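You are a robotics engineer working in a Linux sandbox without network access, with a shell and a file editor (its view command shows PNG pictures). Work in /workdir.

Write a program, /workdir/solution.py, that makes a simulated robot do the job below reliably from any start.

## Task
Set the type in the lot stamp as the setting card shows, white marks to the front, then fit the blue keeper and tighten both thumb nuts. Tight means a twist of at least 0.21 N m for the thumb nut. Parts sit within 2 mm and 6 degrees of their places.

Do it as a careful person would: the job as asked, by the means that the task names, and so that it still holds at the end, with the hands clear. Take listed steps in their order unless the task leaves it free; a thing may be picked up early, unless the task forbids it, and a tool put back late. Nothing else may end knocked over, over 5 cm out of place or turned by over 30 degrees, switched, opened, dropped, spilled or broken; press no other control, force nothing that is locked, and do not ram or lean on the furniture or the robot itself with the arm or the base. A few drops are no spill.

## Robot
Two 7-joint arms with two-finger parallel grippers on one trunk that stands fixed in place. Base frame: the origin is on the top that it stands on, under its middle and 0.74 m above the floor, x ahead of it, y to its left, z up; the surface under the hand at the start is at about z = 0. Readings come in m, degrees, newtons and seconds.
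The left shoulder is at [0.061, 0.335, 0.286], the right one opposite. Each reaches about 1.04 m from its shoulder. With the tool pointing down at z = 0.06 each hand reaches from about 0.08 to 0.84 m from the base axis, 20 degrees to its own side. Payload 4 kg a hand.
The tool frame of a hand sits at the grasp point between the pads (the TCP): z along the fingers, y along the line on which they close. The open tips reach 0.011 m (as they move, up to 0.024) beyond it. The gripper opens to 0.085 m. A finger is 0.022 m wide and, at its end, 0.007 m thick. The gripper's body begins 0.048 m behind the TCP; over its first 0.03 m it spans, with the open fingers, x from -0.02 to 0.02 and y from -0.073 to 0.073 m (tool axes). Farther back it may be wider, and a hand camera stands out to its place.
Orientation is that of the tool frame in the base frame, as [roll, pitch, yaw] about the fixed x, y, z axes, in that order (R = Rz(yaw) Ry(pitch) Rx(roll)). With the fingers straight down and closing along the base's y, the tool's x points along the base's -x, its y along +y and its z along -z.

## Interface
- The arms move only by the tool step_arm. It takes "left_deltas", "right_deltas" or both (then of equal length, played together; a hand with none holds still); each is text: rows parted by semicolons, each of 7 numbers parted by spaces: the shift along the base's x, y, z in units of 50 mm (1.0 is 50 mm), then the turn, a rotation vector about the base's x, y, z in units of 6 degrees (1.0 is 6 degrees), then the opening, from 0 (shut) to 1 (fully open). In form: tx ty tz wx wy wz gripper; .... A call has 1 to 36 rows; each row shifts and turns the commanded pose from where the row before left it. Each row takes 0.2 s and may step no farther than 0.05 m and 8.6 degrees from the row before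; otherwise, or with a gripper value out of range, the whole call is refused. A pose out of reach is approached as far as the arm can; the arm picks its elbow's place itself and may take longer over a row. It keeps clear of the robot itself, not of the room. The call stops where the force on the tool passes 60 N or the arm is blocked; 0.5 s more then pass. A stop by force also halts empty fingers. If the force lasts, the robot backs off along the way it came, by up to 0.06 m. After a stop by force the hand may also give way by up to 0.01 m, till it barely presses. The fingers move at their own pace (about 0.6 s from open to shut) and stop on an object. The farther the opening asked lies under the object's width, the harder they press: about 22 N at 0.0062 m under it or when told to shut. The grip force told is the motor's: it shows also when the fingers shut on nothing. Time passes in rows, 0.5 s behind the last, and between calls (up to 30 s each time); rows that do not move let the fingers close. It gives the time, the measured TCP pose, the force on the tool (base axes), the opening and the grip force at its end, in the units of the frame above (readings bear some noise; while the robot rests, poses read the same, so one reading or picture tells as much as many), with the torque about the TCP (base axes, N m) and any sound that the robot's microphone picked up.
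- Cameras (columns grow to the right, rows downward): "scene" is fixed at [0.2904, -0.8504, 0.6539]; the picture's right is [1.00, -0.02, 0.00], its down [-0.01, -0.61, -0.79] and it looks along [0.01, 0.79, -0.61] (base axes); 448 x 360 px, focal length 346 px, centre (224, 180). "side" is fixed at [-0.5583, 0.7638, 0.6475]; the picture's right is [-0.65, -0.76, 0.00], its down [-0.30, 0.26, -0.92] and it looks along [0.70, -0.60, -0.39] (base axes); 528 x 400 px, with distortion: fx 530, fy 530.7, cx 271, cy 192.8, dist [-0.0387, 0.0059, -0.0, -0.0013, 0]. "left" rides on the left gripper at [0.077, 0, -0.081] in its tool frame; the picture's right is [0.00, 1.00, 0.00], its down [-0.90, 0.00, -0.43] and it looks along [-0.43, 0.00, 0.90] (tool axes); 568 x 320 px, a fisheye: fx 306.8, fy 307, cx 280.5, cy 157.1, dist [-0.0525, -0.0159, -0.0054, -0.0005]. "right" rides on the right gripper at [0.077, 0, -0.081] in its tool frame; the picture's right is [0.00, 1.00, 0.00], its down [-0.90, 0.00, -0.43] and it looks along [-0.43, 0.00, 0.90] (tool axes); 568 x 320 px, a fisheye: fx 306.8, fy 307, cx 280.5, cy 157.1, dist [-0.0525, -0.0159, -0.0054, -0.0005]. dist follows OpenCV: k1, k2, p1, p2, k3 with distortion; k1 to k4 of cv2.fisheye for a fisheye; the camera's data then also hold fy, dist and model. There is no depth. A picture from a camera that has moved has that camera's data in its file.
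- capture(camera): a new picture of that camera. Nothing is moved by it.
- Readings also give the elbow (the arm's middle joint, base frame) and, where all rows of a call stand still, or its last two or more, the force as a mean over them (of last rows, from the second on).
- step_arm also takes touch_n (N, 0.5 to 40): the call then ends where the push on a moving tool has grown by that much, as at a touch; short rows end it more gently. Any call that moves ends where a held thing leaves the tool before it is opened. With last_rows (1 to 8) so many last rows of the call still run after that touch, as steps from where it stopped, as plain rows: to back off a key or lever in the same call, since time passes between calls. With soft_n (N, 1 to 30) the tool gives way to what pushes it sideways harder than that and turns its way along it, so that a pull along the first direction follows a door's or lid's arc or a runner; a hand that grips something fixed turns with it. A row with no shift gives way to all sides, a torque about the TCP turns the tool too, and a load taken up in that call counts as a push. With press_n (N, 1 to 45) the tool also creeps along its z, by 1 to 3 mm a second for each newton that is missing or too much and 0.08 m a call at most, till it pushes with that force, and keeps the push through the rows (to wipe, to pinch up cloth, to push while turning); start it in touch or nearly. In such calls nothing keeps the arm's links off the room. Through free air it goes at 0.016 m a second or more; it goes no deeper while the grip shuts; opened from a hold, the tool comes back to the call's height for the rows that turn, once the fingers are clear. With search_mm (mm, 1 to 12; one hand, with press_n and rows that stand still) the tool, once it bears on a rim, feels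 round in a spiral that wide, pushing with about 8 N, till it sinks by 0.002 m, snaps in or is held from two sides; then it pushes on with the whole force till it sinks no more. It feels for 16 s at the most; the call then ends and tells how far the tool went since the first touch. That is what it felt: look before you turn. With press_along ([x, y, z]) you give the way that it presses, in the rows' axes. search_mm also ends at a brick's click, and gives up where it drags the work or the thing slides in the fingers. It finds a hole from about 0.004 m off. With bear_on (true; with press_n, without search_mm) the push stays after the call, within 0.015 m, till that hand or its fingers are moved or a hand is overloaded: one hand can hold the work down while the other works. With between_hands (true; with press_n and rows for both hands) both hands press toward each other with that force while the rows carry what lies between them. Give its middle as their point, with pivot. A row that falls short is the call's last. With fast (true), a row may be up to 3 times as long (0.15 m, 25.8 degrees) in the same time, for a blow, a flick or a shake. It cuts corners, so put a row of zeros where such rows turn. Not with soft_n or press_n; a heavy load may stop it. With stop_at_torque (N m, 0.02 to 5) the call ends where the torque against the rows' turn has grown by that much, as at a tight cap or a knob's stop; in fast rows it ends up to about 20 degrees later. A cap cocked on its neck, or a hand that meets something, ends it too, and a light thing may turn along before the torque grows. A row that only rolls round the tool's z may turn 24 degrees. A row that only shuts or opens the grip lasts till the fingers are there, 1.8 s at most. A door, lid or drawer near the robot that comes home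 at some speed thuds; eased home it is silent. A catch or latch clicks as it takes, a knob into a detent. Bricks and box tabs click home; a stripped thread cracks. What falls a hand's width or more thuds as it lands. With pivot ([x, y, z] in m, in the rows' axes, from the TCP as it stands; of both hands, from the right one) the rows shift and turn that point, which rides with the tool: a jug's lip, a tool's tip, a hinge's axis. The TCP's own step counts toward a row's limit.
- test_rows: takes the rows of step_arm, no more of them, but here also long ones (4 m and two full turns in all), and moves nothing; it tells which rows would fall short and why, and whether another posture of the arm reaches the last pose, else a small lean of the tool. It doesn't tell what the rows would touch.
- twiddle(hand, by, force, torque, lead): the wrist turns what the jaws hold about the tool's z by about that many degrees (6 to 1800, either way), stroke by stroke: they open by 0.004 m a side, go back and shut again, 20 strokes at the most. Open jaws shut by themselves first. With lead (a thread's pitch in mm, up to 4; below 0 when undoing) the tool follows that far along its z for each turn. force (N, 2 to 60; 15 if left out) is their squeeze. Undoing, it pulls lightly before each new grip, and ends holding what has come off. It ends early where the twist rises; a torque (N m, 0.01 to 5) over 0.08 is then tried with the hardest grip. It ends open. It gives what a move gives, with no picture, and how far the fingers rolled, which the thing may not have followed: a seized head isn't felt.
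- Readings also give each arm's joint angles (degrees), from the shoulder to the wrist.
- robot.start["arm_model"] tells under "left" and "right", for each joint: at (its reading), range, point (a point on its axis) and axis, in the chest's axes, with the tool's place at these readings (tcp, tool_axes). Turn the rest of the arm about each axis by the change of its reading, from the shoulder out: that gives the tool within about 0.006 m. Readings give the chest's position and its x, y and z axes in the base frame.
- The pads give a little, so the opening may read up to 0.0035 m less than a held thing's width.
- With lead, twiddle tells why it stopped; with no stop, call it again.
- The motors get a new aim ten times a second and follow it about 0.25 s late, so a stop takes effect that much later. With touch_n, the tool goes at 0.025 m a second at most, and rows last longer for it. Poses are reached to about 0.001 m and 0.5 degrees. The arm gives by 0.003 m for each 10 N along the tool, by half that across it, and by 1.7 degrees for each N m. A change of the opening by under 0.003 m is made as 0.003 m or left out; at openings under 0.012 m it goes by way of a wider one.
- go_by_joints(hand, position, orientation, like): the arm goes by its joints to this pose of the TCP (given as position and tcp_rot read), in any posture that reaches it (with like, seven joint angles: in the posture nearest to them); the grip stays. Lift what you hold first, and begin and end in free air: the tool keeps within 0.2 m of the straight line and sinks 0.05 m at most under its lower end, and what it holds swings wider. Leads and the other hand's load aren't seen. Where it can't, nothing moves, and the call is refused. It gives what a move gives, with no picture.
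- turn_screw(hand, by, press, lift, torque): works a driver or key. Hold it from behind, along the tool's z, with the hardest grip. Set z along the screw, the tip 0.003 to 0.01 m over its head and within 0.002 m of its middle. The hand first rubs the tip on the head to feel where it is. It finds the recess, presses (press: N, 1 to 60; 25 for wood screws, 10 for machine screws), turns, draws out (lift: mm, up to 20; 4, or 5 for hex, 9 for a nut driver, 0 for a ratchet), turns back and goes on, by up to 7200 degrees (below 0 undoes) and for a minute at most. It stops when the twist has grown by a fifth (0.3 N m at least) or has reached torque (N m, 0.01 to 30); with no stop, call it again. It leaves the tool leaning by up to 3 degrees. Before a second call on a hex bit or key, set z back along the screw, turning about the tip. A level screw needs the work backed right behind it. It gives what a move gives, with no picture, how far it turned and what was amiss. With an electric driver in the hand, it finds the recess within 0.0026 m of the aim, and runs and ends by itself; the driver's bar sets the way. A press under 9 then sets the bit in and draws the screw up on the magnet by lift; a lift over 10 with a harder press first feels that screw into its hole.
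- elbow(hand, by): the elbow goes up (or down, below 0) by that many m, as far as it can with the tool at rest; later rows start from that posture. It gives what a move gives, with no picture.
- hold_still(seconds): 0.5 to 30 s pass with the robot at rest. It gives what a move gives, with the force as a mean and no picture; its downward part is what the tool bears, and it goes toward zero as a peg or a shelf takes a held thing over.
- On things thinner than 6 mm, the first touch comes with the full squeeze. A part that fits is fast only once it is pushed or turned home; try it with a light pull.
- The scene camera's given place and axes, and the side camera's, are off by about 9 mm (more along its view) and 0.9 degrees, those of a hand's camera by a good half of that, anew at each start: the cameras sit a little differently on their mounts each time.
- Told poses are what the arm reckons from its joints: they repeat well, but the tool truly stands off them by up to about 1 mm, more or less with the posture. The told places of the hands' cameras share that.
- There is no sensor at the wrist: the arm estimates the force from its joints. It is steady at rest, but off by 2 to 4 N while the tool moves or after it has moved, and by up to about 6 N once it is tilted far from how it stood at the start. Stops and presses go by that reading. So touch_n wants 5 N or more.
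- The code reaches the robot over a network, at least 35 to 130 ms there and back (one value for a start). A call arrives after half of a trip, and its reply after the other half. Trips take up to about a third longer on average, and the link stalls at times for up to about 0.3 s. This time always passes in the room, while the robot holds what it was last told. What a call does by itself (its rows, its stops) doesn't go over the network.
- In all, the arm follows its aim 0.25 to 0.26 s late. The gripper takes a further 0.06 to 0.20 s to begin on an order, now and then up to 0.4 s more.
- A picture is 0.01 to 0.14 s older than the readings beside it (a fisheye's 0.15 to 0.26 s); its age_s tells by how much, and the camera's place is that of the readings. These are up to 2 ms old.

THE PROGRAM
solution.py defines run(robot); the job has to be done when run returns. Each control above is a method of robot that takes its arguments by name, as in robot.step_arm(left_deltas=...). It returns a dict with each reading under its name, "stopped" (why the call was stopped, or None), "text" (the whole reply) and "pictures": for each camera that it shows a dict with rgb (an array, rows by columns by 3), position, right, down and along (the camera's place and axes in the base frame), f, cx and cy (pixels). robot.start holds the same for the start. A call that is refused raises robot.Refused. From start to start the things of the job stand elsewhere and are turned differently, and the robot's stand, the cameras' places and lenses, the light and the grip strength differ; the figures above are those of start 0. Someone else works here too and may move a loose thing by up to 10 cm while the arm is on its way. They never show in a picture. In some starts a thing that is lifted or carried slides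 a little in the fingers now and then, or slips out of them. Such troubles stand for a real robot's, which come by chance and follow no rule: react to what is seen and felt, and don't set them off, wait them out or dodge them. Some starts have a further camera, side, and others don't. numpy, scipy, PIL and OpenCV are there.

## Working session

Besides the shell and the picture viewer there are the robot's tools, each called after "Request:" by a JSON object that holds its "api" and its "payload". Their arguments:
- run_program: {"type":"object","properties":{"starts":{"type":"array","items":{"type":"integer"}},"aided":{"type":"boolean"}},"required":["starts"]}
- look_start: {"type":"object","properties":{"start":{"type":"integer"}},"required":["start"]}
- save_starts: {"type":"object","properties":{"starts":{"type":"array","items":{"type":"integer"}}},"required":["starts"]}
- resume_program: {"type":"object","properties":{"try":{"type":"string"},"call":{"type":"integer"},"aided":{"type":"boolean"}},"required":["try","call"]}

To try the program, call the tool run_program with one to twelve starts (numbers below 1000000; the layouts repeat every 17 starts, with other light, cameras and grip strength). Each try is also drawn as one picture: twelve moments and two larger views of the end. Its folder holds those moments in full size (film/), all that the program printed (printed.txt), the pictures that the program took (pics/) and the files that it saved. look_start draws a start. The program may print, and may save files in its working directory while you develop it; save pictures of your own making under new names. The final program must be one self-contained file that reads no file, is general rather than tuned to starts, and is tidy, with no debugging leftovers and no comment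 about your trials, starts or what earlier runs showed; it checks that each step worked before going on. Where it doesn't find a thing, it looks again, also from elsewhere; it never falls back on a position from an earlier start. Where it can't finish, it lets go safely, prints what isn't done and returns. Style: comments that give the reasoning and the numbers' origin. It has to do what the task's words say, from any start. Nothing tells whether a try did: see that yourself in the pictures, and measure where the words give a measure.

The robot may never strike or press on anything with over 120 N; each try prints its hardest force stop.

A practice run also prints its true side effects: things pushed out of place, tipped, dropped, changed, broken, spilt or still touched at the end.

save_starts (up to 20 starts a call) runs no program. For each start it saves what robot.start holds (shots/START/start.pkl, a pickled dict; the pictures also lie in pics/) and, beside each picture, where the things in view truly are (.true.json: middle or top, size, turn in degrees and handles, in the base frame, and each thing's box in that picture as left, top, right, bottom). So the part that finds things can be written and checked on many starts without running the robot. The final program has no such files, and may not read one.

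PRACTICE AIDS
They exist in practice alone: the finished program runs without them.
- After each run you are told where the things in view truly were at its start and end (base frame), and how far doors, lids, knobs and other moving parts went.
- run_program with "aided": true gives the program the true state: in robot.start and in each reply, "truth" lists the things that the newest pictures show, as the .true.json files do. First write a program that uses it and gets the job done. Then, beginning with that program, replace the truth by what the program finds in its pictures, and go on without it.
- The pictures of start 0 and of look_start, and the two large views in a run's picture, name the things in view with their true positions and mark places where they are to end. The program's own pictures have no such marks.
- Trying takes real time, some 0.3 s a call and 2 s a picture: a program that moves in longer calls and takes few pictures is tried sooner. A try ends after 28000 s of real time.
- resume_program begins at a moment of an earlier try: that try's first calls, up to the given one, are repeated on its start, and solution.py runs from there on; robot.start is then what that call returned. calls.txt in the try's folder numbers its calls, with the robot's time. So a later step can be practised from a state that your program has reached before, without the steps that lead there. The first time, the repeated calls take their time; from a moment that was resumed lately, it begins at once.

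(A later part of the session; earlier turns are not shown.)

```bash
cd /workdir; cat src/20_vision.py
```

```text
# --------------------------------------------------------------------------
# Pictures and outline fitting
# --------------------------------------------------------------------------

# Colours as log(red / green) + i log(blue / green), less the same for the bench's mat:
# that takes out both the light's strength and the camera's cast. Medians over many pictures.
GREY, WOOD, BRASS, BLUE = 0.18 + 0.14j, 0.39 - 0.09j, 0.38 - 0.52j, -0.15 + 0.32j
COLOURS = {TYPE: GREY, SPACER: BRASS, NUT: BRASS, KEEPER: BLUE}


def camera_pose(picture):
    axes = np.column_stack([picture["right"], picture["down"], picture["along"]])
    left, _, right = np.linalg.svd(axes)
    return pose(picture["position"], left @ right)


class View:
    """One picture of a hand camera, with the state of that hand."""

    def __init__(self, picture, arm, opening):
        self.rgb = np.asarray(picture["rgb"], np.float32)
        self.arm, self.opening = arm, opening
        self.told = camera_pose(picture)
        self.tool = self.told @ inverse(arm.mount)
        self.focal = np.array([picture["f"], picture.get("fy", picture["f"])])
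        self.centre = np.array([picture["cx"], picture["cy"]])
        self.warp = np.r_[np.asarray(picture["dist"])[3::-1], 1.0]
        self.clear = self.clear_pixels()
        red, green, blue = cv2.split(np.log(cv2.GaussianBlur(self.rgb, (0, 0), 0.8) + 4))
        tint = red - green + 1j * (blue - green)
        # The mat is the bright one of the green things; the wall behind it is a dark green.
        mat = (tint.real < -0.12) & (tint.imag < -0.02) & (self.clear > 0)
        mat = mat & (green > np.percentile(green[mat], 80) - 0.5) if mat.any() else self.clear > 0
        self.tint = tint - np.median(tint.real[mat]) - 1j * np.median(tint.imag[mat])
        self.light = green - np.median(green[mat])

    @property
    def camera(self):
        return self.told @ self.arm.mount_error

    @property
    def eye(self):
        return self.camera[:3, 3]

    def project(self, points, camera=None):
        """Pixels of points in the base frame, by OpenCV's fisheye model."""
        local = carry(inverse(self.camera if camera is None else camera), points)
        radius = np.hypot(local[..., 0], local[..., 1]) + 1e-12
        # Beyond 80 degrees the model's polynomial would fold back into the picture.
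        angle = np.minimum(np.arctan2(radius, local[..., 2]), 1.4)
        scale = angle * np.polyval(self.warp, angle ** 2) / radius
        return self.centre + self.focal * local[..., :2] * scale[..., None]

    def rays(self, pixels):
        """Unit directions in the base frame of pixels."""
        offset = (np.asarray(pixels, float) - self.centre) / self.focal
        radius = norm(offset, axis=-1) + 1e-12
        angle = radius
        for _ in range(8):
            angle = np.minimum(radius / np.polyval(self.warp, angle ** 2), 1.4)
        local = np.concatenate([offset * (np.sin(angle) / radius)[..., None],
                                np.cos(angle)[..., None]], -1)
        return local @ self.camera[:3, :3].T

    def on_level(self, pixels, z):
        """Where the pixels' rays meet the level plane at height z."""
        rays = self.rays(pixels)
        return self.eye + rays * ((z - self.eye[2]) / np.minimum(rays[..., 2], -1e-3))[..., None]

    def clear_pixels(self):
        """1 where the picture shows the room: not the fingers, the rim or the dark corners."""
        rows, columns = self.rgb.shape[:2]
        mask = np.zeros((rows, columns), np.float32)
        cv2.circle(mask, (round(self.centre[0]), round(self.centre[1])), 290, 1, -1)
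        mask[:3], mask[-3:], mask[:, :3], mask[:, -3:] = 0, 0, 0, 0
        grow = self.arm.mount_doubt
        for low, high in finger_boxes(self.opening):
            corners = Shape([(np.array(low) - grow, np.array(high) + grow)]).corners
            pixels = self.project(carry(self.tool, corners)).round().astype(np.int32)
            cv2.fillConvexPoly(mask, cv2.convexHull(pixels), 0)
        return mask

    def shows(self, colour):
        """For each pixel, from -1 if it is not of that colour to 1 if it is; 0 if hidden."""
        ratio = self.tint / colour
        # Brass and wood lie 40 degrees of hue apart; paper, steel and type all count as grey.
        share = np.clip(1.2 * ratio.real, 0, 1) * (
            np.abs(np.angle(ratio)) < np.radians(30 if colour == GREY else 20))
        if colour == BRASS:
            # A highlight clips its red and green, but leaves it less blue than anything white.
            share[(self.rgb[..., 1] > 210) & (self.tint.real > 0.1) & (self.tint.imag < -0.05)] = 1
        return ((2 * share - 1) * self.clear).astype(np.float32)

    def sees(self, points, others=()):
        """Which points are in the clear part of the picture and behind none of the others."""
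        seen = sample(self.clear, self.project(points), cv2.INTER_NEAREST) > 0
        for other in others:
            seen &= ~other.hides(self.eye, points, 0.0008)
        return seen

    def paint(self, points, image=None):
        return sample(self.rgb if image is None else image, self.project(points))


def sample(image, pixels, method=cv2.INTER_LINEAR):
    """An image's values at an array of (column, row) pixels; 0 outside it."""
    pixels = np.asarray(pixels, np.float32)
    count = pixels.size // 2
    # OpenCV takes a map of at most 32767 rows and columns.
    table = np.zeros((count // 1024 + 1, 1024, 2), np.float32)
    table.reshape(-1, 2)[:count] = pixels.reshape(-1, 2)
    values = cv2.remap(image, table, None, method)
    values = values.reshape(-1, *image.shape[2:])[:count]
    return values.reshape(*pixels.shape[:-1], *image.shape[2:])


class Edges:
    """The edges of a thing as found in one view, within reach pixels of where they should be."""

    def __init__(self, view, shape, frame, reach, others=()):
        points = carry(frame, shape.points)
        seen = view.sees(points, others)
        seen &= ~Thing(shape, frame).hides(view.eye, points, -0.0001)
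        points, tangents = points[seen], shape.tangents[seen] @ frame[:3, :3].T
        pixels = view.project(points)
        along = view.project(points + 1e-4 * tangents) - pixels
        along /= norm(along, axis=1, keepdims=True) + 1e-12
        normal = np.column_stack([-along[:, 1], along[:, 0]])

        # The colour profile across each edge, averaged over 4 px along it against the grain.
        steps = np.arange(-reach - 1, reach + 1.01, 0.25)
        across = pixels[:, None] + steps[None, :, None] * normal[:, None]
        profile = np.mean([sample(view.rgb, across + k * along[:, None], cv2.INTER_CUBIC)
                           for k in (-1.5, -0.5, 0.5, 1.5)], 0)
        slope, steps = norm(profile[:, 4:] - profile[:, :-4], axis=2), steps[2:-2]
        peaks = np.zeros_like(slope)
        peaks[:, 1:-1] = (slope[:, 1:-1] >= slope[:, :-2]) & (slope[:, 1:-1] > slope[:, 2:])
        # The strongest step wins, with a leaning to the nearer ones.
        merit = slope * peaks * np.exp(-0.5 * (steps / (0.8 * reach)) ** 2)
        index, best = np.arange(len(points)), np.clip(merit.argmax(1), 1, len(steps) - 2)
        before, top, after = (slope[index, best + k] for k in (-1, 0, 1))
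        vertex = np.clip(0.5 * (before - after) / (before - 2 * top + after - 1e-9), -1, 1)
        offset = steps[best] + 0.25 * vertex
        found = (top > 7) & (peaks[index, best] > 0)    # grain makes steps of up to 7 levels

        self.view, self.expected = view, len(points)
        self.points, self.normal = shape.points[seen][found], normal[found]
        self.pixels = pixels[found] + offset[found, None] * self.normal

    def errors(self, frame, camera=None):
        pixels = self.view.project(carry(frame, self.points), camera)
        return ((pixels - self.pixels) * self.normal).sum(1)


def adjust(errors, values, spread, scale):
    """Robust least squares. spread is each value's prior deviation from 0 (0 keeps it fixed);
    errors much above scale pixels count as wrong matches."""
    values, spread = np.array(values, float), np.asarray(spread, float)
    free = np.flatnonzero(spread > 0)
    for _ in range(4):
        base = errors(values)
        slopes = np.column_stack([(errors(values + 1e-6 * np.eye(len(values))[k]) - base) / 1e-6
                                  for k in free])
        weighted = slopes.T / (1 + (base / scale) ** 2)
        prior = 1 / spread[free] ** 2
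        values[free] -= np.linalg.solve(weighted @ slopes + np.diag(prior),
                                        weighted @ base + prior * values[free])
    return values


def loose(x=0.0, y=0.0, z=0.0, roll=0.0, pitch=0.0, yaw=0.0):
    """How far a pose may be off, along and about three axes (metres, degrees)."""
    return np.r_[x, y, z, np.radians([roll, pitch, yaw])]


def support_of(errors, found):
    """The share of the visible edge points that lie within a pixel of an edge in the pictures."""
    return (np.abs(errors) < 1).sum() / max(sum(edges.expected for edges in found), 20)


def fit(shape, frame, views, spread, reaches=(4, 2.5, 1.5, 1.5), others=(), pivot=None):
    """Move a shape onto its edges in the views, about a pivot (a pose; its own frame if left
    out). Gives the new frame and its support."""
    pivot = frame if pivot is None else pivot
    local, change = inverse(pivot) @ frame, np.zeros(6)
    for reach in reaches:
        found = [Edges(view, shape, pivot @ nudge(change) @ local, reach, others)
                 for view in views]

        def errors(values):
            moved = pivot @ nudge(values) @ local
            return np.concatenate([edges.errors(moved) for edges in found])

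        change = adjust(errors, change, spread, reach / 4)
    return pivot @ nudge(change) @ local, support_of(errors(change), found)


def calibrate(arm, chase, views):
    """Find how the arm's camera truly sits on its mount, together with the chase's pose,
    from views of the chase from several sides. Gives that pose and the fit's support."""
    # The mount is told to about 5 mm and half a degree; twice that leaves it free.
    spread = np.r_[loose(0.010, 0.010, 0.015, 1, 1, 1), loose(0.02, 0.02, 0.0002, 0, 0, 5)]
    stages = [(CHASE_OUTLINE, 10), (CHASE_OUTLINE, 5), (CHASE, 3), (CHASE, 2), (CHASE, 1.5)]

    def errors(values):
        return np.concatenate([edges.errors(chase @ nudge(values[6:]),
                                            edges.view.told @ nudge(values)) for edges in found])

    # From over half a pocket off the fit settles on the wrong pockets, so it gets nine starts.
    results = []
    for offset in itertools.product((0, -0.008, 0.008), (0, -0.008, 0.008), [0]):
        drift = np.mean([view.told[:3, :3] @ offset for view in views], 0) @ chase[:3, :3]
        values = np.r_[offset, 0, 0, 0, drift[:2], 0, 0, 0, 0]
        for shape, reach in stages:
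            arm.mount_error = nudge(values)
            found = [Edges(view, shape, chase @ nudge(values[6:]), reach) for view in views]
            values = adjust(errors, values, spread, reach / 4)
        results.append((support_of(errors(values), found), values))
    support, values = max(results, key=lambda result: result[0])
    arm.mount_error = nudge(values)
    return chase @ nudge(values[6:]), support


def find_bars(views, colour, size, level, yaws=range(0, 180, 3), open_back=False):
    """Flat rectangles of a colour and size (length, width) at a level, the clearest first,
    as (contrast, frame); contrast is 1 for a whole one with other colours all round it.
    With open_back the colour may go on behind the rectangle."""
    cell, rim = 0.004, 0.016
    (length, width), origin = size, np.array([-0.2, -0.9])
    grid = origin + cell * np.stack(np.meshgrid(np.arange(300), np.arange(450)), -1)
    points = np.dstack([grid, np.full(grid.shape[:2], level)])
    total, weight = 0, 0.1
    for view in views:
        # Steep, near views are sharper, and less is hidden in them.
        trust = norm(points - view.eye, axis=2) ** -4
        total = total + trust * view.paint(points, view.shows(colour))
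        weight = weight + trust * view.paint(points, view.clear)
    plan = (total / weight).astype(np.float32)

    steps = cell * np.arange(-round(length / cell / 2) - 8, round(length / cell / 2) + 9)
    offsets = steps[None] + 1j * steps[:, None]
    contrasts = []
    for yaw in yaws:
        local = offsets * np.exp(-1j * np.radians(yaw))
        outside = np.maximum(np.abs(local.real) - length / 2, np.abs(local.imag) - width / 2)
        inside = np.clip(0.5 - outside / cell, 0, 1)
        ring = (outside > cell) & (outside < rim + cell) & ((local.imag < 0) | (not open_back))
        contrasts.append(cv2.filter2D(plan, -1, inside / inside.sum() - ring / ring.sum()) / 2)
    best, angle = np.max(contrasts, 0), np.argmax(contrasts, 0)
    bars = []
    while best.max() > 0.3 and len(bars) < 6:
        peak = np.unravel_index(best.argmax(), best.shape)
        bars.append((best[peak], flat(*grid[peak], yaws[angle[peak]])))
        local = np.abs(carry(inverse(bars[-1][1]), points))
        best[(local[..., 0] < 0.8 * length) & (local[..., 1] < width)] = 0
    return bars


def ramp(values, zero, one):
    return np.clip((values - zero) / (one - zero), 0, 1)


def silhouette(view, thing):
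    """1 where a view shows a thing. The fisheye bends its edges, so they are taken in bits."""
    mask = np.zeros_like(view.light)
    for hull in thing.shape.hulls:
        points = carry(thing.frame, np.linspace(hull[:, None], hull[None], 5).reshape(-1, 3))
        cv2.fillConvexPoly(mask, cv2.convexHull(view.project(points).round().astype(np.int32)), 1)
    return mask


def appearance(view, shape, known):
    """For each pixel, from -1 to 1, how much it looks like a part of this shape; 0 where that
    cannot be told, as on the known things of that colour."""
    image = view.shows(COLOURS[shape])
    if shape is TYPE:
        # Red over blue is 0.5 for wood, and green is 0.17 weaker in grey than in the mat.
        grey = (ramp(np.abs(view.tint.real - view.tint.imag), 0.35, 0.2)
                * ramp(view.tint.real + view.tint.imag, 0.1, 0.24))
        # Type is darker than paper, once its white signs are taken out. The chase's steel is
        # bright or dull with the way it is seen, so on that it is the contrast that counts.
        light = cv2.morphologyEx(view.light, cv2.MORPH_OPEN,
                                 cv2.getStructuringElement(cv2.MORPH_ELLIPSE, (9, 9)))
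        span = np.ones((int(0.035 * view.focal[0] / view.eye[2]),) * 2)
        for chase in (thing for thing in known if thing.shape is CHASE):
            light -= silhouette(view, chase) * (cv2.morphologyEx(light, cv2.MORPH_CLOSE, span) - 0.4)
        # Its flanks are near black, and take their hue from what is beside them.
        share = np.maximum(grey * ramp(light, 0.2, -0.4), ramp(view.light, -1.0, -1.5))
        image = ((2 * share - 1) * view.clear).astype(np.float32)
< truncated lines 292-294 >
...(view, thing), np.ones((3, 3))) > 0) & (image > 0)] = 0
    return image


def short_things(view, image):
    """An image without what is over 70 mm long, like the bench's edge: no small part is."""
    half = int(0.035 * view.focal[0] / view.eye[2])
    long = np.zeros_like(image)
    for angle in np.radians(range(0, 180, 12)):
        end = np.round(half * np.array([np.cos(angle), np.sin(angle)])).astype(int)
        stick = cv2.line(np.zeros((2 * half + 1,) * 2, np.uint8), half - end, half + end, 1)
        long = np.maximum(long, cv2.dilate(cv2.erode(image, stick), stick[::-1, ::-1]))
    return image - long


def blobs(views, images, points, others):
    """At each point, how clearly the images show a patch of a small part's size there."""
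    total, count = 0, 0.4
    for view, image in zip(views, images):
        scale = view.focal[0] / view.eye[2]
        fine, coarse = (cv2.GaussianBlur(image, (0, 0), size * scale) for size in (0.005, 0.014))
        trust = view.sees(points, others) * (view.eye[2] / norm(points - view.eye, axis=1)) ** 2
        total, count = total + trust * view.paint(points, fine - coarse), count + trust
    return total / count


def lattice(middle, reach, step, levels):
    steps = np.arange(-reach, reach + step / 2, step)
    return np.stack(np.meshgrid(middle[0] + steps, middle[1] + steps, levels), -1).reshape(-1, 3)


def match(shape, frames, moves, views, images):
    """For the shape at each of the frames (which share their middle) shifted by each of the
    moves, by how much the images are stronger within its silhouette than just outside, times the
    root of its area in metres: one that is too large then does as badly as one too small."""
    covers = np.zeros((len(frames), len(moves)))
    middle = carry(frames[0], shape.middle)
    for view, image in zip(views, images):
        scale = view.focal[0] / norm(middle - view.eye)
        centre, places = view.project(middle), view.project(middle + moves)
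        half = int(1.3 * scale * shape.radius) + 7
        margin = int(np.abs(places - centre).max()) + 2
        window = cv2.getRectSubPix(image, (2 * (half + margin) + 1,) * 2, tuple(centre))
        for frame, cover in zip(frames, covers):
            stencil = np.zeros((2 * half + 1,) * 2, np.float32)
            for hull in shape.hulls:
                pixels = (view.project(carry(frame, hull)) - centre + half) * 16
                cv2.fillConvexPoly(stencil, cv2.convexHull(pixels.astype(np.int32)), 1, shift=4)
            ring = cv2.dilate(stencil, np.ones((9, 9))) - stencil
            stencil = (stencil / stencil.sum() - ring / ring.sum()) * np.sqrt(stencil.sum())
            overlap = cv2.matchTemplate(window, stencil, cv2.TM_CCORR)
            cover += sample(overlap, places - centre + margin) / scale / len(views)
    return covers


def stances(shape):
    """The turns in which a part may come to rest, in groups: one for each side that it can lie
    flat on, and a last one in which it needs a prop."""
    if shape is KEEPER:
        # One end on a stud tilts it by 14 degrees; its heading is roughly known.
        return [[turn(Z, yaw) @ turn(Y, pitch) @ turn(X, roll) for yaw in (-4, -2, 0, 2, 4)
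                 for pitch in pitches for roll in rolls]
                for pitches, rolls in (([0], [0]), (range(-16, 17, 4), range(-60, 61, 15)))]

    def all_round(tilt, roll, count):
        return [turn(Z, yaw) @ turn(X, tilt) @ turn(Z, roll)
                for yaw in np.linspace(0, 360, count, False)]

    if shape is NUT:
        return [all_round(0, 0, 1), all_round(90, 0, 24), all_round(180, 0, 1),
                [stance for tilt in range(18, 180, 18) for stance in all_round(tilt, 0, 12)]]
    return [*(all_round(*side, 24) for side in ((0, 0), (90, 0), (90, 90), (180, 0))),
            [stance for tilt in range(18, 180, 18) for roll in range(0, 180, 30)
             for stance in all_round(tilt, roll, round(22 * np.sin(np.radians(tilt))))]]


def is_sunk(part, known):
    """Whether a part would be inside another thing. Chase and holders are open down the middle."""
    for thing in known:
        local = carry(inverse(thing.frame) @ part.frame, part.shape.core)
        solid = (np.abs(local[:, 1]) > SHANK[1] / 2) | (thing.shape not in (CHASE, HOLDER))
        if (solid & (thing.shape.distance(local) < 0)).any():
            return True
    return False


def candidates(shape, place, views, images, known):
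    """The poses near a place in which the shape's silhouette fits best, and for each whether it
    needs a prop: many of those that do, and a few for each side and each level top."""
    reach, groups = 0.03 if shape is KEEPER else 0.012, stances(shape)
    for group in groups:
        propped, frames = group is groups[-1], [place @ stance @ shift(*-shape.middle)
                                                for stance in group]
        rises = LEVELS - shape.span(frames[0])[0]
        for heights in ([reach * np.linspace(-1, 1, 11)] if propped
                        else rises[np.abs(rises) < 2 * reach, None]):
            moves = lattice((0, 0), reach, reach / 10, heights)
            covers = match(shape, frames, moves, views, images)
            parts = (Thing(shape, pose(moves[covers[index].argmax()]) @ frames[index])
                     for index in np.argsort(-covers.max(1)))
            for part in itertools.islice((part for part in parts if not is_sunk(part, known)),
                                         16 if propped else 3):
                yield part, propped


def recognise(shapes, place, views, known):
    """The part near a place (a pose) that best explains the views; how clearly it stands out
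    in them (0 to 1); and the support of its outline."""
    images = [appearance(view, shapes[0], known) for view in views]
    if KEEPER not in shapes:
        points = lattice(place[:2, 3], 0.024, 0.003, np.arange(0.006, 0.085, 0.003))
        patches = blobs(views, [np.maximum(image, 0) for image in images], points, ())
        place = pose(points[patches.argmax()])
    results = []
    for shape in shapes:
        for part, propped in candidates(shape, place, views, images, known):
            spread = loose(0.004, 0.004, 0.003 * propped, 10 * propped, 10 * propped, 10)
            part.frame, support = fit(shape, part.frame, views, spread, others=known,
                                      pivot=pose(part.middle))
            # Heights seem off by up to 3 mm. What is that near to flat on the bench is flat.
            tilt = shape.radius * norm(np.sort(np.abs(part.frame[2, :3]))[:2])
            if propped and tilt < 0.0025 and shape.span(part.frame)[0] < 0.002:
                continue
            # The small parts show about as much as a square of 25 mm.
            cover = match(shape, [part.frame], np.zeros((1, 3)), views, images)[0, 0] / 0.05
            results.append((part, cover, support, propped))
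    most = max([0.1] + [result[1] for result in results])
    # A propped pose has more freedom to fit by chance, so it must do clearly better.
    return max(results, key=lambda r: 2 * r[1] / most + r[2] - 0.12 * r[3],
               default=(None, 0, 0))[:3]


PRINT_STEP = 0.00025    # what a pixel measures in a straightened picture of a face
LEGIBLE = 4.5           # pixels over a sign's height; with fewer its strokes run together
# Where a piece of type bears its white mark and its mirrored face; z points out of each.
MARK, FACE = shift(0, -SHANK[1] / 2, 0.019) @ turn(X, 90), shift(z=TYPE_HEIGHT + 0.001)


def straighten(view, face, width, height, step=PRINT_STEP, image=None):
    """A flat face (a frame, z out of it) as seen from straight in front."""
    across, up = (step * (np.arange(n) - (n - 1) / 2) for n in (round(width / step),
                                                                round(height / step)))
    grid = np.stack(np.meshgrid(across, -up, [0]), -1)[:, :, 0]
    return view.paint(carry(face, grid), image)


def card_glyph(view, cell):
    """The white sign in one of the card's cells, cut to its bounds; None for a spacer's cell."""
    size = (CELL_SIZE[0] - 0.004, CELL_SIZE[1] - 0.008, 0.0004)
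    if straighten(view, cell, *size, view.shows(BRASS)).mean() > 0:
        return None
    grey = straighten(view, cell, *size).mean(2)
    dark, bright = np.percentile(grey, (20, 98))
    grey = np.clip((grey - dark) / (bright - dark + 1e-6), 0, 1).astype(np.float32)
    count, labels, stats, _ = cv2.connectedComponentsWithStats((grey > 0.5).astype(np.uint8))
    if count < 2:
        raise Trouble("a cell of the card is blank")
    x, y, width, height, _ = stats[1 + stats[1:, 4].argmax()]
    return grey[y:y + height, x:x + width]


def faces(view, face, others=()):
    """How squarely a view shows a face of 10 mm; 0 if that is edge on, turned away or hidden."""
    ray = view.eye - face[:3, 3]
    square = ray @ face[:3, 2] / norm(ray)
    rim = carry(face, lattice((0, 0), 0.005, 0.005, [0.001]))
    return square if square > 0.27 and view.sees(rim, others).all() else 0


def resolution(view, face):
    """Over how many pixels a view spreads a sign of 10 mm on a face, the way that it is worst."""
    return 0.01 * view.focal[0] * faces(view, face) / norm(view.eye - face[:3, 3])


def print_match(view, face, sign, height):
    """How well a face shows a sign of that height, -1 to 1. Fonts differ in width, and a
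    slanting view smears the sign and may show it 4 mm off its place."""
    patch, scores = straighten(view, face, 0.018, 0.020).mean(2).astype(np.float32), []
    ray, rows = carry(inverse(face), view.eye), round(height / PRINT_STEP)
    smear = 2 / np.sqrt(1 - (ray[:2] / norm(ray)) ** 2)
    for stretch in (0.8, 0.9, 1.0, 1.1):
        # The template is 12 by 9.5 mm, so that it keeps off the piece's bright surroundings.
        columns = min(round(stretch * rows * sign.shape[1] / sign.shape[0]), 38)
        template = np.zeros((48, 38), np.float32)
        top, left = (48 - rows) // 2, (38 - columns) // 2
        template[top:top + rows, left:left + columns] = cv2.resize(sign, (columns, rows))
        template = cv2.GaussianBlur(template, (0, 0), smear[0], sigmaY=smear[1],
                                    borderType=cv2.BORDER_CONSTANT)
        scores.append(cv2.matchTemplate(patch, template, cv2.TM_CCOEFF_NORMED).max())
    return max(scores)


def resemblance(glyph, frame, views, unseen=None):
    """How well a piece of type at frame shows a sign, -1 to 1. Its mirrored face is seen
    better, but the mark is in the card's own font, so the two count alike. One that no view
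    shows counts as unseen, if that is given."""
    means = []
    for face, sign, height in (frame @ MARK, glyph, 0.0098), (frame @ FACE, glyph[:, ::-1], 0.0117):
        seen = [view for view in views if resolution(view, face) > LEGIBLE]
        weights = [resolution(view, face) ** 2 for view in seen]
        if seen:
            means.append(np.average([print_match(view, face, sign, height) for view in seen],
                                    weights=weights))
        elif unseen is not None:
            means.append(unseen)
    return np.mean(means or 0)


def marking(frame, views, others):
    """Above 0 if a piece of type has its white mark where frame says, below 0 if on the other
    side, 0 if neither side shows. The face cannot tell: some signs look alike both ways."""
    evidence = 0
    for view, way in itertools.product(views, (1, -1)):
        side = frame @ turn(Z, 90 - 90 * way) @ MARK
        mark, ground = (straighten(view, side, *size, image=view.light)
                        for size in ((0.009, 0.010), (0.013, 0.013)))
        # In log brightness a mark stands out by 0.6 to 1.8, the grain of a back by about 0.25.
        contrast = np.percentile(mark, 95) - np.percentile(ground, 10)
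        evidence += way * faces(view, side, others) * np.clip(contrast - 0.55, -0.25, 0.25)
    return evidence


def face_of(view, frame, length=0.012, width=0.013):
    return straighten(view, frame @ FACE, length, width, image=view.light)


def follow_face(face, frame, view):
    """Where a piece of type is that should be at frame, by an earlier picture of its face;
    and how well that matches, up to 1."""
    for _ in range(2):
        scores = cv2.matchTemplate(face_of(view, frame, 0.032, 0.017), face, cv2.TM_CCOEFF_NORMED)
        row, column = np.unravel_index(scores.argmax(), scores.shape) - np.add(scores.shape, -1) / 2
        move = frame[:3, :3] @ (column, -row, 0) * PRINT_STEP
        # In a slanting view a slide downward looks like a shift towards the camera. Parts slide
        # the way their weight pulls, so a marked shift that way is taken for a slide.
        ray = (frame @ FACE)[:3, 3] + move - view.eye
        along = ray * -(move[:2] @ ray[:2]) / (ray[:2] @ ray[:2])
        frame = pose(move + along * (along[2] < -0.0009)) @ frame
    return frame, scores.max()


def find_stud(view, frame):
    """How far a stud is from where a frame under it says; None if that is over 7 mm.
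    Its whole outline against the blue keeper counts, since its top may look like its side."""
    moves = lattice((0, 0), 0.007, 0.00025, [0])
    # The nut in the fingers comes right up to the stud in the picture, and must not count.
    brass = cv2.dilate(view.shows(BRASS), np.ones((3, 3))) > 0
    steel = np.clip(1 - (view.tint / BLUE).real, 0, 1) * ~brass
    cover = match(STUD_END, [frame], moves, [view], [steel.astype(np.float32)])[0]
    # It shows as much as a square of 4 to 6 mm would, the keeper's edges under 3 mm.
    return moves[cover.argmax()] if cover.max() > 0.0033 else None


def darkness(frame, views, others):
    """How dark the flanks of a piece of type at frame are: 1 for black, 0 for the mat's
    brightness. In a picture they have under a third of that, an empty pocket over half."""
    flank = [(SHANK[0] / 2 + 0.0002, y, z) for y in (-0.005, 0, 0.005)
             for z in np.arange(0.003, 0.036, 0.004)]
    light = [np.zeros(0)]
    for view, way in itertools.product(views, (0, 180)):
        side = frame @ turn(Z, way)
        ray = view.eye - side[:3, 3]
        if ray @ side[:3, 0] > 0.25 * norm(ray):
            points = carry(side, flank)
            light.append(view.paint(points, view.light)[view.sees(points, others)])
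    light = np.concatenate(light)
    return 1 - np.exp(np.median(light)) if len(light) > 5 else 1


def likeness(part, frame, views, others=()):
    """How clearly the views show the part at frame, up to 1: standing type by its sign, the
    rest by colour."""
    if part.shape is TYPE and lean(frame) < 25 and not part.tumbled:
        return min(resemblance(part.glyph, frame, views), darkness(frame, views, others))
    points = carry(frame, part.shape.core)
    shares = np.concatenate([
        view.paint(points, appearance(view, part.shape, ()))[view.sees(points, others)]
        for view in views])
    return np.maximum(shares, 0).sum() / max(len(shares), 1)
```

```bash
cd /workdir; cat src/50_survey.py
```

```text
# --------------------------------------------------------------------------
# Looking round
# --------------------------------------------------------------------------

FRONT, LEFT, RIGHT, BACK = -90, 180, 0, 90      # sides of the chase, as yaws in its frame
# From 0.44 m a picture takes in about 1 m along the bench and 0.4 m across it. The first
# four of these points (chase's frame) cover the bench; the rest see behind things.
STATIONS = [(0, 0.12), (-0.25, -0.08), (0, -0.2), (0.3, -0.08),
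            (0.35, 0.12), (-0.35, 0.12), (0.4, -0.25), (-0.4, -0.25)]
WALL = 0.33     # the bench's back wall is 0.36 m behind the chase's middle


def observe(room, point, distance, sides=(FRONT, RIGHT, LEFT, BACK), tilts=(20, 5), arms=None):
    """A picture of a point from that far off, with the camera on the first of these sides
    of the hand that an arm can manage; None if none can."""
    for arm in arms or room.hands:
        for side, tilt in itertools.product(sides, tilts):
            attitude = turn(Z, heading(room.chase.frame) + side) @ DOWN @ turn(Y, tilt)
            # Aim 6 degrees off the picture's middle, away from the fingers.
            camera = attitude @ arm.mount @ turn(X, 6)
            tool = shift(*(point - camera[:3, 3] - distance * camera[:3, 2])) @ attitude
            if (tool[2, 3] < LOW - 0.02 or arm.clearance([tool], FULL_OPENING) < CROSSING_GAP
                    or arm.posture([tool]) is None):
                continue
            try:
                arm.grip = arm.grip if arm.load else FULL_OPENING
                arm.travel(tool)
            except Trouble:
                continue
            return arm.look()
    return None


def look_down(room, point, sides=(FRONT, RIGHT, LEFT, BACK)):
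    view = observe(room, point * (1, 1, 0), 0.44, sides)
    room.overview += [view] if view else []


def search(room, what, finder, stations=STATIONS[4:] + STATIONS):
    """What finder makes of the overview; while that is nothing, add to the overview."""
    for index, station in enumerate([*stations, None]):
        found = finder(room.overview) if room.overview else None
        if found:
            return found
        if station is not None:
            sides = (FRONT, RIGHT, LEFT, BACK) if index < 4 else (RIGHT, LEFT, BACK, FRONT)
            look_down(room, carry(room.chase.frame, (*station, 0)), sides)
    raise Trouble(f"cannot find {what}")


def find_chase(room):
    """Till the chase is found nothing is known of the room, so the hands look from over
    their own places: raised, then tilted and turned about the wrist."""
    for arm in room.arms:
        arm.go([at_height(arm.tool, max(HIGH, arm.tool[2, 3]))], stride=0.04, strict=False)
    views = {arm: [] for arm in room.arms}
    for step in (np.eye(4), turn(Y, 25), turn(Y, -25) @ turn(Z, 60), turn(Z, -120)):
        for arm in room.arms:
            arm.go([arm.tool @ shift(z=-0.31) @ step @ shift(z=0.31)], stride=0.04, strict=False)
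            views[arm].append(arm.look())
            # The whole chase gives a contrast over 0.8, parts of the card up to 0.6.
            for contrast, frame in find_bars(views[arm], GREY, (0.280, 0.056), CHASE_TOP)[:1]:
                if contrast > 0.75:
                    # Its front is the side that faces the robot.
                    frame = frame @ turn(Z, 180 * (frame[:3, 1] @ frame[:3, 3] < 0))
                    room.chase = Thing(CHASE, frame, "chase")
                    room.things.append(room.chase)
                    return
    raise Trouble("cannot find the chase")


def card_guesses(room, views):
    """Where the views show the strip of paper along the card's lower edge, mat in front of it."""
    yaws = [heading(room.chase.frame) + change for change in range(-30, 31, 2)]
    bars = find_bars(views, GREY, (0.420, 0.024), 0.006, yaws, open_back=True)
    return [fit(CARD, frame @ shift(y=-0.012) @ CARD_STANCE, views,
                loose(0.01, 0.01, 0.01, 1, 1, 1), (6, 4, 2))[0]
            for contrast, frame in bars[:1] if contrast > 0.78]


def chase_guesses(room, views):
    """Where the chase was thought to be and, if the views show its top, where that is."""
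    if len(room.fitted) > len(POCKETS):
        bars = find_bars(views, BLUE, (0.276, KEEPER_WIDTH), KEEPER_TOP)
    else:
        bars = find_bars(views, GREY, (0.280, 0.056), CHASE_TOP)
    frames = [frame for contrast, frame in bars[:1] if contrast > 0.6 - 0.3 * bool(room.fitted)]
    return [room.chase.frame] + [aligned(frame, room.chase.frame) for frame in frames]


def aligned(frame, other):
    """The frame of a thing that looks the same from both ends, turned the way of another."""
    return frame @ turn(Z, 180 * (frame[:3, 0] @ other[:3, 0] < 0))


def calibrate_camera(room, arm):
    """From views of the empty chase. An arm whose camera cannot be made to fit is not used."""
    views = [view for view in room.overview if view.arm is arm]
    for near in (0.22, 0.25):
        # Only views from far apart tell a turn of the camera from a turn of the chase.
        for side, x, distance in ((LEFT, 0, near + 0.04), (FRONT, -0.1, near), (FRONT, 0.1, near),
                                  (RIGHT, 0, near)):
            point = carry(room.chase.frame, (x, 0, CHASE_TOP))
            looks = (observe(room, point, distance + more, (side,), (0, 15), [arm])
                     for more in (0, 0.08))
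            views += itertools.islice(filter(None, looks), 1)
        if len(views) < 3:
            continue
        frame, support = calibrate(arm, chase_guesses(room, views)[-1], views)
        if support > 0.75:
            room.move_chase(frame)
            arm.calibrated, arm.mount_doubt = True, 0.0012
            return
        arm.mount_error = np.eye(4)


def read_card(room, card):
    """The sign for each pocket, from the card's row "from the front"; None for a spacer."""
    for distance, tilts in ((0.30, (-15, 0)), (0.36, (0, 15)), (0.42, (-10, 15)), (0.33, (0, 15))):
        middle = carry(card.frame, (0, FRONT_ROW + 0.04, 0))
        view = observe(room, middle, distance, (FRONT,), tilts)
        if view is None:
            continue
        # The signs' strokes can pass for the cells' edges, so the fit starts all along a cell.
        fits = [fit(CARD, guess @ shift(x), [view], loose(0.01, 0.01, 0.01, 2, 2, 2),
                    (8, 5, 3, 1.5)) for guess in [card.frame, *card_guesses(room, [view])]
                for x in (0, -0.007, 0.007, -0.014, 0.014)]
        frame, support = max(fits, key=lambda result: result[1])
        if support > 0.8:
            card.frame = frame
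            ends = [(x, FRONT_ROW + y, 0) for x in CELLS for y in (-0.018, 0.018)]
            if view.sees(carry(frame, ends)).all():
                return [card_glyph(view, frame @ shift(x, FRONT_ROW)) for x in CELLS]
    raise Trouble("cannot read the setting card")


def find_holders(room):
    """Add the wooden holders that the overview shows and that are not yet known."""
    holders = []
    for contrast, frame in find_bars(room.overview, WOOD, (0.206, 0.040), HOLDER_TOP):
        known = any(thing.shape is HOLDER and apart(thing.frame, frame) < 0.05
                    for thing in room.things)
        # A holder with its type gives over 0.65, a wooden bench's edge about 0.4.
        if contrast > 0.55 and not known:
            frame, _ = fit(HOLDER, aligned(frame, room.chase.frame), room.overview,
                           loose(0.005, 0.005, yaw=2), (4, 2, 1.5))
            holders.append(Thing(HOLDER, frame, "holder"))
    room.things += holders
    return holders


def confirm(room, part, view, reaches=(6, 4, 2.5, 1.5), spread=loose(0.003, 0.003, yaw=4),
            least=0.4):
    """Fit a resting part anew, in a view from close by; tells whether it is still there.
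    Half the edges of type are black on black, so little support will do for it."""
    others = room.around(part)
    frame, support = fit(part.shape, part.frame, [view], spread, reaches, others,
                         pose(part.middle))
    if support < max(least, 0.65 * (part.shape is KEEPER)):
        return False
    if likeness(part, frame, [view], others) < 0.5:
        return False
    # The upright outline fits a nut either way up, but only an upturned one shows its collar:
    # that outline then has a support of over 0.8, and otherwise of 0.55 at most.
    if part.shape is NUT and lean(frame) < 10:
        if fit(NUT, frame @ UPTURNED, [view], spread, reaches, others, pose(part.middle))[1] > 0.7:
            return False
    part.frame = frame
    return True


def look_at_front(room, frame):
    """A picture of the mark of a piece of type at frame, as square on as an arm can manage;
    None if none can. Close to the trunk there is room only for a look from aside."""
    side = heading(inverse(room.chase.frame) @ frame) + FRONT
    looks = (observe(room, carry(frame, TYPE.middle), distance, side + swing * np.r_[0, 1, -1],
                     (tilt,)) for distance, swing, tilt in
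             ((0.19, 40, -25), (0.25, 40, -35), (0.25, 55, -35), (0.2, 40, -10), (0.2, 20, 0)))
    return next(filter(None, looks), None)


def find_front(room, piece, views):
    """Turn the frame of a standing piece of type the way that its white mark shows. While the
    views show neither its front nor its back, more are added."""
    for way in (0, 180, None):
        evidence = marking(piece.frame, views, room.around(piece))
        piece.tumbled = abs(evidence) < 0.05
        if not piece.tumbled:
            piece.frame = piece.frame @ turn(Z, 180 * (evidence < 0))
            return
        if way is not None:
            view = look_at_front(room, piece.frame @ turn(Z, way))
            views += [view] if view and confirm(room, piece, view) else []


def type_in(room, holder):
    """The pieces that stand in a holder, each with the pictures that show it."""
    point = carry(holder.frame, (0, 0, 0.035))
    # A slanting view from the front shows the marks, a steep one the faces.
    looks = [observe(room, point, 0.19, (FRONT,), (-25, -12)),
             observe(room, point, 0.21, (FRONT, RIGHT, LEFT), (12, 0))]
    views = list(filter(None, looks)) or list(room.overview)
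    holder.frame, _ = fit(HOLDER, holder.frame, views, loose(0.003, 0.003, yaw=1), (6, 4, 2, 1.5))
    images, pieces = [appearance(view, TYPE, ()) for view in views], []
    for x in HOLDER_SEATS:
        frame = holder.frame @ shift(x, 0, HOLDER_FLOOR)
        # A full seat gives over 0.4, an empty one under -0.9.
        if np.mean([view.paint(carry(frame, TYPE.core), image)
                    for view, image in zip(views, images)]) > -0.25:
            frame, _ = fit(TYPE, frame, views, loose(0.0007, 0.0007, yaw=1), (2.5, 1.5, 1.5),
                           [holder])
            pieces.append(Thing(TYPE, frame, "piece of type"))
    room.things += pieces
    for piece in pieces:
        find_front(room, piece, views)
        # 1 and J differ by a single stroke of their marks, so those must be seen well.
        if max(resolution(view, piece.frame @ MARK) for view in views) < LEGIBLE + 1:
            views += filter(None, [look_at_front(room, piece.frame)])
    return [(piece, views) for piece in pieces]


def find_type(room, glyphs):
    """The piece of type for each of the signs: the best pairing over all the pieces."""
    pieces = []

    def finder(_):
        for holder in find_holders(room):
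            pieces.extend(type_in(room, holder))
        if len(pieces) < len(glyphs):
            return None
        # The right mark scores about 0.95, a similar one 0.8: an unseen one may be the right one.
        scores = np.array([[max(resemblance(glyph, piece.frame @ turn(Z, way), views, 0.95)
                                for way in (0, 180)[:1 + piece.tumbled])
                            for piece, views in pieces] for glyph in glyphs])
        signs, chosen = linear_sum_assignment(scores, maximize=True)
        # The right piece scores over 0.8; a low score means that a holder is yet to be found.
        if scores[signs, chosen].min() < 0.7:
            return None
        for sign, index in zip(signs, chosen):
            pieces[index][0].glyph = glyphs[sign]
        return [pieces[index][0] for index in chosen]

    return search(room, "all the type that the card asks for", finder)


def find_keeper(room):
    def finder(views):
        # Its slot shows the mat, so the whole keeper gives a contrast of only 0.67.
        for contrast, frame in find_bars(views, BLUE, (0.276, KEEPER_WIDTH), KEEPER_THICK)[:1]:
            frame, support = fit(KEEPER, frame, views, loose(0.005, 0.005, yaw=3), (4, 2, 1.5))
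            if contrast > 0.5 and support > 0.5:
                return [frame]
        return None

    return search(room, "the keeper", finder)[0]


def sightings(room, views, shape):
    """Places where the views show what may be a part of this shape that is not yet known,
    as (how clearly, pose), the clearest first."""
    if shape is KEEPER:
        return [(contrast, shift(z=0.03) @ frame)
                for contrast, frame in find_bars(views, BLUE, (0.276, KEEPER_WIDTH), 0.02)]
    points = lattice((0, 0), 0.7, 0.005, (0.012, 0.035, 0.06))
    points = carry(room.chase.frame, points[(points[:, 1] < WALL) & (points[:, 1] > -0.45)])
    images = [short_things(view, np.maximum(appearance(view, shape, room.things), 0)) for view in views]
    strength, found = blobs(views, images, points, [room.trunk, *room.walls]), []
    # A part gives 0.2 to 0.5; shadows, pockets and wood give up to 0.2.
    while strength.max() > 0.1:
        peak = points[strength.argmax()]
        found.append((strength.max(), pose(peak)))
        strength[norm(points[:, :2] - peak[:2], axis=1) < 0.03] = 0
    return found


def study(room, shapes, place):
    """The part at a place, from close pictures of two or more sides; None if there is none."""
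    point, size = place[:3, 3], shapes[0].radius
    known = [thing for thing in room.obstacles if thing.distance(point) < 0.13 + size]
    views, part, cover, support = [], None, 0, 0
    for arm, distance, side in itertools.product(room.hands, (0.2, 0.3),
                                                 (RIGHT, FRONT, LEFT, BACK)):
        view = observe(room, point, distance + size, (side,), (0, 15, -15, 35), [arm])
        if view is None or not view.sees(point[None], [room.trunk, *room.walls]).all():
            continue
        views.append(view)
        if len(views) > 1:
            part, cover, support = recognise(shapes, place, views, known)
            if cover < 0.15 or len(views) == 4:
                break
            # Two views do for a part that is plainly flat on the bench.
            plain = abs(part.shape.span(part.frame)[0]) < 0.0005 and lean(part.frame) % 90 < 0.5
            if support > 0.72 and (plain or len(views) == 3):
                break
    # The product is over 0.3 for a real part; pockets and shadows make it 0.2 at most.
    return part if support > 0.55 and cover * support > 0.25 else None


def find_brass(room, spacers, nuts):
    """Add the brass parts that lie about, till there are so many spacers and nuts."""
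    tried = []

    def finder(views):
        while True:
            brass = [thing for thing in room.things if thing.shape in (SPACER, NUT)]
            kinds = [thing.shape for thing in brass]
            if kinds.count(SPACER) >= spacers and kinds.count(NUT) >= nuts:
                return brass
            places = [place for strength, place in sightings(room, views, NUT) if strength > 0.15
                      and all(apart(place, other) > 0.01 for other in tried)]
            if not places:
                return None
            tried.append(places[0])
            part = study(room, (SPACER, NUT), places[0])
            if part:
                part.name = "thumb nut" if part.shape is NUT else "spacer"
                room.things.append(part)

    return search(room, "the spacers and the thumb nuts", finder)


def survey(room):
    """Find everything. Gives the parts in the order of their fitting: the row, keeper, nuts."""
    find_chase(room)
    chase = room.chase.frame
    wall = Thing(Shape([((-2, WALL, 0), (2, 1, 2))]), chase, "wall")
    # Till the card is found, keep above its 0.27 m wherever it may stand.
    room.walls = [wall, Thing(Shape([((-0.45, 0.08, 0), (0.45, WALL, 0.28))]), chase)]
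    main = room.worker = min(room.arms, key=lambda arm: norm(arm.foot - carry(chase, 0.05 * X)))
    for station in STATIONS[:4]:
        look_down(room, carry(chase, (*station, 0)))
    card = Thing(CARD, search(room, "the setting card", functools.partial(card_guesses, room))[0])
    room.walls = [wall, card]

    for arm in sorted(room.arms, key=lambda arm: arm is main):
        calibrate_camera(room, arm)
    if not any(arm.calibrated for arm in room.arms):
        raise Trouble("the cameras' pictures do not fit the chase")
    glyphs = read_card(room, card)
    keeper = Thing(KEEPER, find_keeper(room), "keeper")
    room.things.append(keeper)
    pieces = find_type(room, [glyph for glyph in glyphs if glyph is not None])
    brass = find_brass(room, len(glyphs) - len(pieces), len(STUDS))
    spacers, nuts = ([part for part in brass if part.shape is shape] for shape in (SPACER, NUT))
    row = [(spacers if glyph is None else pieces).pop(0) for glyph in glyphs]
    return [*row, keeper, *nuts[:len(STUDS)]]
```

```bash
cd /workdir; cat src/60_grasp.py
```

```text
# --------------------------------------------------------------------------
# Ways to hold a part, and the choice between them
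# --------------------------------------------------------------------------

PAD_HALF = 0.011        # half a finger's width
SLACK = 0.009           # how much wider than the part the jaws come down
TIP_GAP = 0.0016        # between fingertips and bench: the tool is within 1 mm of its reading
CHANGE_OF_HANDS = 2.0   # what it costs to call in the other arm; 10 degrees of lean cost 1


Grasp = collections.namedtuple("Grasp", "tool width")    # the tool's pose in the part's frame


def grasp_at(x, z, tilt, width):
    """The grasp with the fingertips' middle at (x, 0, z) of the part's frame. A positive tilt,
    about the closing line, raises the camera."""
    return Grasp(shift(x, 0, z) @ DOWN @ turn(Y, tilt) @ shift(z=-tip_reach(width)), width)


def kept_above(grasp, frame, level):
    """The grasp, drawn back till the fingertips' corners are above level with the part there."""
    tool = frame @ grasp.tool
    corners = [(x, y, tip_reach(grasp.width)) for x in (-PAD_HALF, PAD_HALF)
               for y in (-grasp.width / 2 - 0.012, grasp.width / 2 + 0.012)]
    short = max(level - carry(tool, corners)[:, 2].min(), 0)
    return Grasp(inverse(frame) @ drawn_back(tool, short), grasp.width)


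def setting_grasps(shape):
    """Grasps with which a part can be put in its final place."""
    if shape is NUT:
        # By its upper half: with the nut home, the turning fingers pass 3 mm over the type.
        return [grasp_at(0, 0.008, 0, NUT_WIDTH)]
    if shape is KEEPER:
        return [kept_above(grasp_at(0, 0, tilt, KEEPER_WIDTH), np.eye(4), TIP_GAP)
                for tilt in (0, -10, -20)]
    # Across the row, the camera over the pockets still empty. The fingers end 2.4 mm above
    # the chase and 2 mm short of the neighbour's shank, whose face is 10 mm from the middle.
    grasps = []
    for tilt in (0, -8, 8, -16, 16):
        x = PAD_HALF * (np.cos(np.radians(tilt)) + np.tan(np.radians(max(tilt, 0)))) - 0.008
        grasps.append(kept_above(grasp_at(x, 0, tilt, SHANK[1]), np.eye(4), 0.015))
    return grasps


def moving_grasps(shape):
    """Every grasp worth trying on a part that may lie anyhow: across it or from end to end,
    from all round, at the pads' middle or nearer their edges, with the tips more or less deep."""
    turns = [turn(Z, side) for side in range(0, 360, {NUT: 30, KEEPER: 180}.get(shape, 90))]
    turns += [turn(X, 90), turn(X, -90)] * (shape in (TYPE, SPACER))
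    aside = 0.03 if shape is KEEPER else 0.006
    for axes, tilt, x, depth in itertools.product(turns, range(0, 360, 15), (0, -aside, aside),
                                                  (0.006, 0)):
        width = round(np.ptp(shape.corners @ axes[:3, 1]), 3)
        yield Grasp(pose(shape.middle) @ axes @ turn(Y, tilt) @ DOWN
                    @ shift(x, 0, depth - tip_reach(width)), width)


def bite(shape, grasp):
    """The area, in square millimetres, over which each pad bears on the part."""
    pad = lattice((0, 0), PAD_HALF - 0.001, 0.002, [0])[:, [0, 2, 1]]
    pad += (tip_reach(grasp.width) - PAD_HALF) * Z
    return min(4 * (shape.distance(carry(grasp.tool, pad + y * Y)) < 0).sum()
               for y in (grasp.width / 2 - 0.001, 0.001 - grasp.width / 2))


def likenesses(shape):
    """The turns that leave a part looking the same."""
    if shape is TYPE:
        return [np.eye(4)]
    return [turn(Z, angle) for angle in range(0, 360, 30 if shape is NUT else 180)]


def slant(tool):
    return 180 - lean(tool)


def drawn_back(tool, height):
    """The tool raised by height, within the plane of its pads."""
    up = Z - tool[2, 1] * tool[:3, 1]
    return pose(up * height / up[2]) @ tool


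def overhead(tool, least=0.04):
    """The tool drawn back to the height at which it crosses the bench."""
    return drawn_back(tool, max(LOW - tool[2, 3], least))


class Move:
    """One arm takes a part with a grasp and puts it down at goal."""

    def __init__(self, arm, part, grasp, goal, cost=0.0):
        self.arm, self.part, self.grasp, self.goal = arm, part, grasp, goal
        self.pick, self.place = part.frame @ grasp.tool, goal @ grasp.tool
        self.cost = (cost + (slant(self.pick) + slant(self.place)) / 20
                     + CHANGE_OF_HANDS * (arm is not arm.room.worker))

    def crowding(self, tool):
        """The cost of the open hand's way down to a pose: the fingers need a millimetre of
        room and like five; the rest of the hand, whose size is less sure, likes twenty."""
        way = [drawn_back(tool, height) for height in (0, 0.01, 0.025, 0.045, 0.07)]
        gap = self.arm.clearance(way, self.grasp.width + SLACK, [self.part], loaded=False)
        if gap < 0.001:
            return np.inf
        body = self.arm.room.clearance(carry(tool, HAND_BODY), [self.part])
        return 2 * max(0, 1 - gap / 0.005) + 2 * max(0, 1 - body / 0.02)

    def strain(self, tool):
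        """The cost of the arm's coming down on a pose: the more the nearer that is to poses that
        it has failed at, and endless after two failures or out of reach."""
        doubt = sum(np.exp(-(norm(move) / 0.05) ** 2 - (norm(spin) / 0.7) ** 2)
                    for move, spin in (difference(end, tool) for end in self.arm.dead_ends))
        if doubt > 1.5 or self.arm.posture([overhead(tool), tool]) is None:
            return np.inf
        return 4 * doubt


def cheapest(moves, outlook=lambda goal: 0):
    """The cheapest of the moves that has room and is in reach; None if there is none. outlook
    tells the cost of what must follow. These tests are slow, so each is made only when a move's
    turn has come, and is then kept."""
    costs = {}
    queue = sorted((move.cost, index, 0) for index, move in enumerate(moves))
    while queue:
        cost, index, done = heapq.heappop(queue)
        move = moves[index]
        tool = move.place if done % 2 or move.arm.load else move.pick
        # Room is a matter of a millimetre, reach of a centimetre.
        if done < 2:
            test, frame, key = move.crowding, tool, (move.grasp.width, *tool.round(4).flat)
        elif done < 4:
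            test, frame, key = move.strain, tool, (move.arm, *tool.round(2).flat)
        elif done == 4:
            test, frame, key = outlook, move.goal, tuple(move.goal.flat)
        else:
            return move
        if key not in costs:
            costs[key] = test(frame)
        if costs[key] < np.inf:
            heapq.heappush(queue, (cost + costs[key], index, done + 1))
    return None


def direct_move(room, part, goal):
    """The easiest move that takes an upright part straight to its goal; None if there is none."""
    return cheapest([Move(arm, part, Grasp(same @ tool, width), goal @ inverse(same))
                     for arm in room.hands for tool, width in setting_grasps(part.shape)
                     for same in likenesses(part.shape)])


def free_spots(room, part):
    """Upright poses on the bench in front of the chase, with room for the hand all round:
    the best place, and the next best that lie well apart, each with four headings."""
    rated = []
    for x, y in itertools.product(np.arange(-0.2, 0.21, 0.04), np.arange(-0.26, -0.07, 0.02)):
        spot = levelled(room.chase.frame @ shift(x, y))
        points = carry(spot, part.shape.corners) * (1, 1, 0) + 0.004 * Z
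        points = np.linspace(points, points.mean(0), 8)
        gap = min(thing.distance(points).min() for thing in room.obstacles if thing is not part)
        reach = [norm(spot[:3, 3] - arm.foot) for arm in room.arms]
        # With the tool upright an arm works best from 0.3 to 0.6 m off its foot.
        awkward = sum(max(0.3 - r, r - 0.6, 0) for r in reach)
        if gap > 0.015:
            rated.append((20 * max(0.045 - gap, 0) + 3 * awkward + apart(spot, part.frame), spot))
    spots = []
    for _, spot in sorted(rated, key=lambda entry: entry[0]):
        if all(apart(spot, other) > 0.07 for other in spots):
            spots.append(spot)
    sides = (0, 180) if part.shape is KEEPER else (0, 90, 180, 270)
    return [spot @ turn(Z, side) for spot in spots[:3] for side in sides]


def on_bench(shape, attitude):
    """The frame of a shape that is turned like attitude and rests over the origin."""
    frame = pose(rotation=attitude[:3, :3]) @ shift(*-shape.middle)
    return shift(z=-shape.span(frame)[0]) @ frame


def bench_moves(room, part, attitudes, cost=0):
    """The moves that put a part on a free spot in one of these attitudes."""
    shape, spots, moves = part.shape, free_spots(room, part), []
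    floor = shape.span(part.frame)[0] + TIP_GAP
    picks = [kept_above(grasp, part.frame, floor) for grasp in moving_grasps(shape)
             if slant(part.frame @ grasp.tool) < 66]
    for attitude in attitudes:
        stance = on_bench(shape, attitude)
        for grasp in picks:
            if slant(stance @ grasp.tool) < 66:
                grasp = kept_above(grasp, stance, TIP_GAP)
                # The grasp that sets type bears on 130 square millimetres.
                area = bite(shape, grasp)
                moves += [Move(arm, part, grasp, spot @ stance, cost + 100 / area + rank / 20)
                          for rank, spot in enumerate(spots) for arm in room.hands if area >= 60]
    return moves


def detour(room, part, goal):
    """The easiest move that puts a part on a free spot, for a better grasp from there. Camera
    and wrist keep the hand within 35 degrees one way and 65 the other, so it turns a part by a
    quarter at most: one that is head down or hemmed in is first laid on its side."""
    standing = [np.eye(4)]
    lying = [turn(axis, way) for axis in (X, Y) for way in (90, -90) if part.shape is not KEEPER]

    def outlook(frame):
        last, cost = part.frame, 0
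        for way in (0, 180)[:1 + (part.tumbled and lean(frame) < 10)]:
            room.note(part, frame @ turn(Z, way))
            if lean(part.frame) < 10:
                cost += 8 / (1 + part.tumbled) * (direct_move(room, part, goal) is None)
            else:
                cost += 20 * (cheapest(bench_moves(room, part, standing)) is None)
        room.note(part, last)
        return cost

    # Laying it down costs the move that stands it up again, which is 6 or more, and a risk.
    return cheapest(bench_moves(room, part, standing)
                    + bench_moves(room, part, lying, 20 if part.set_aside else 10), outlook)
```

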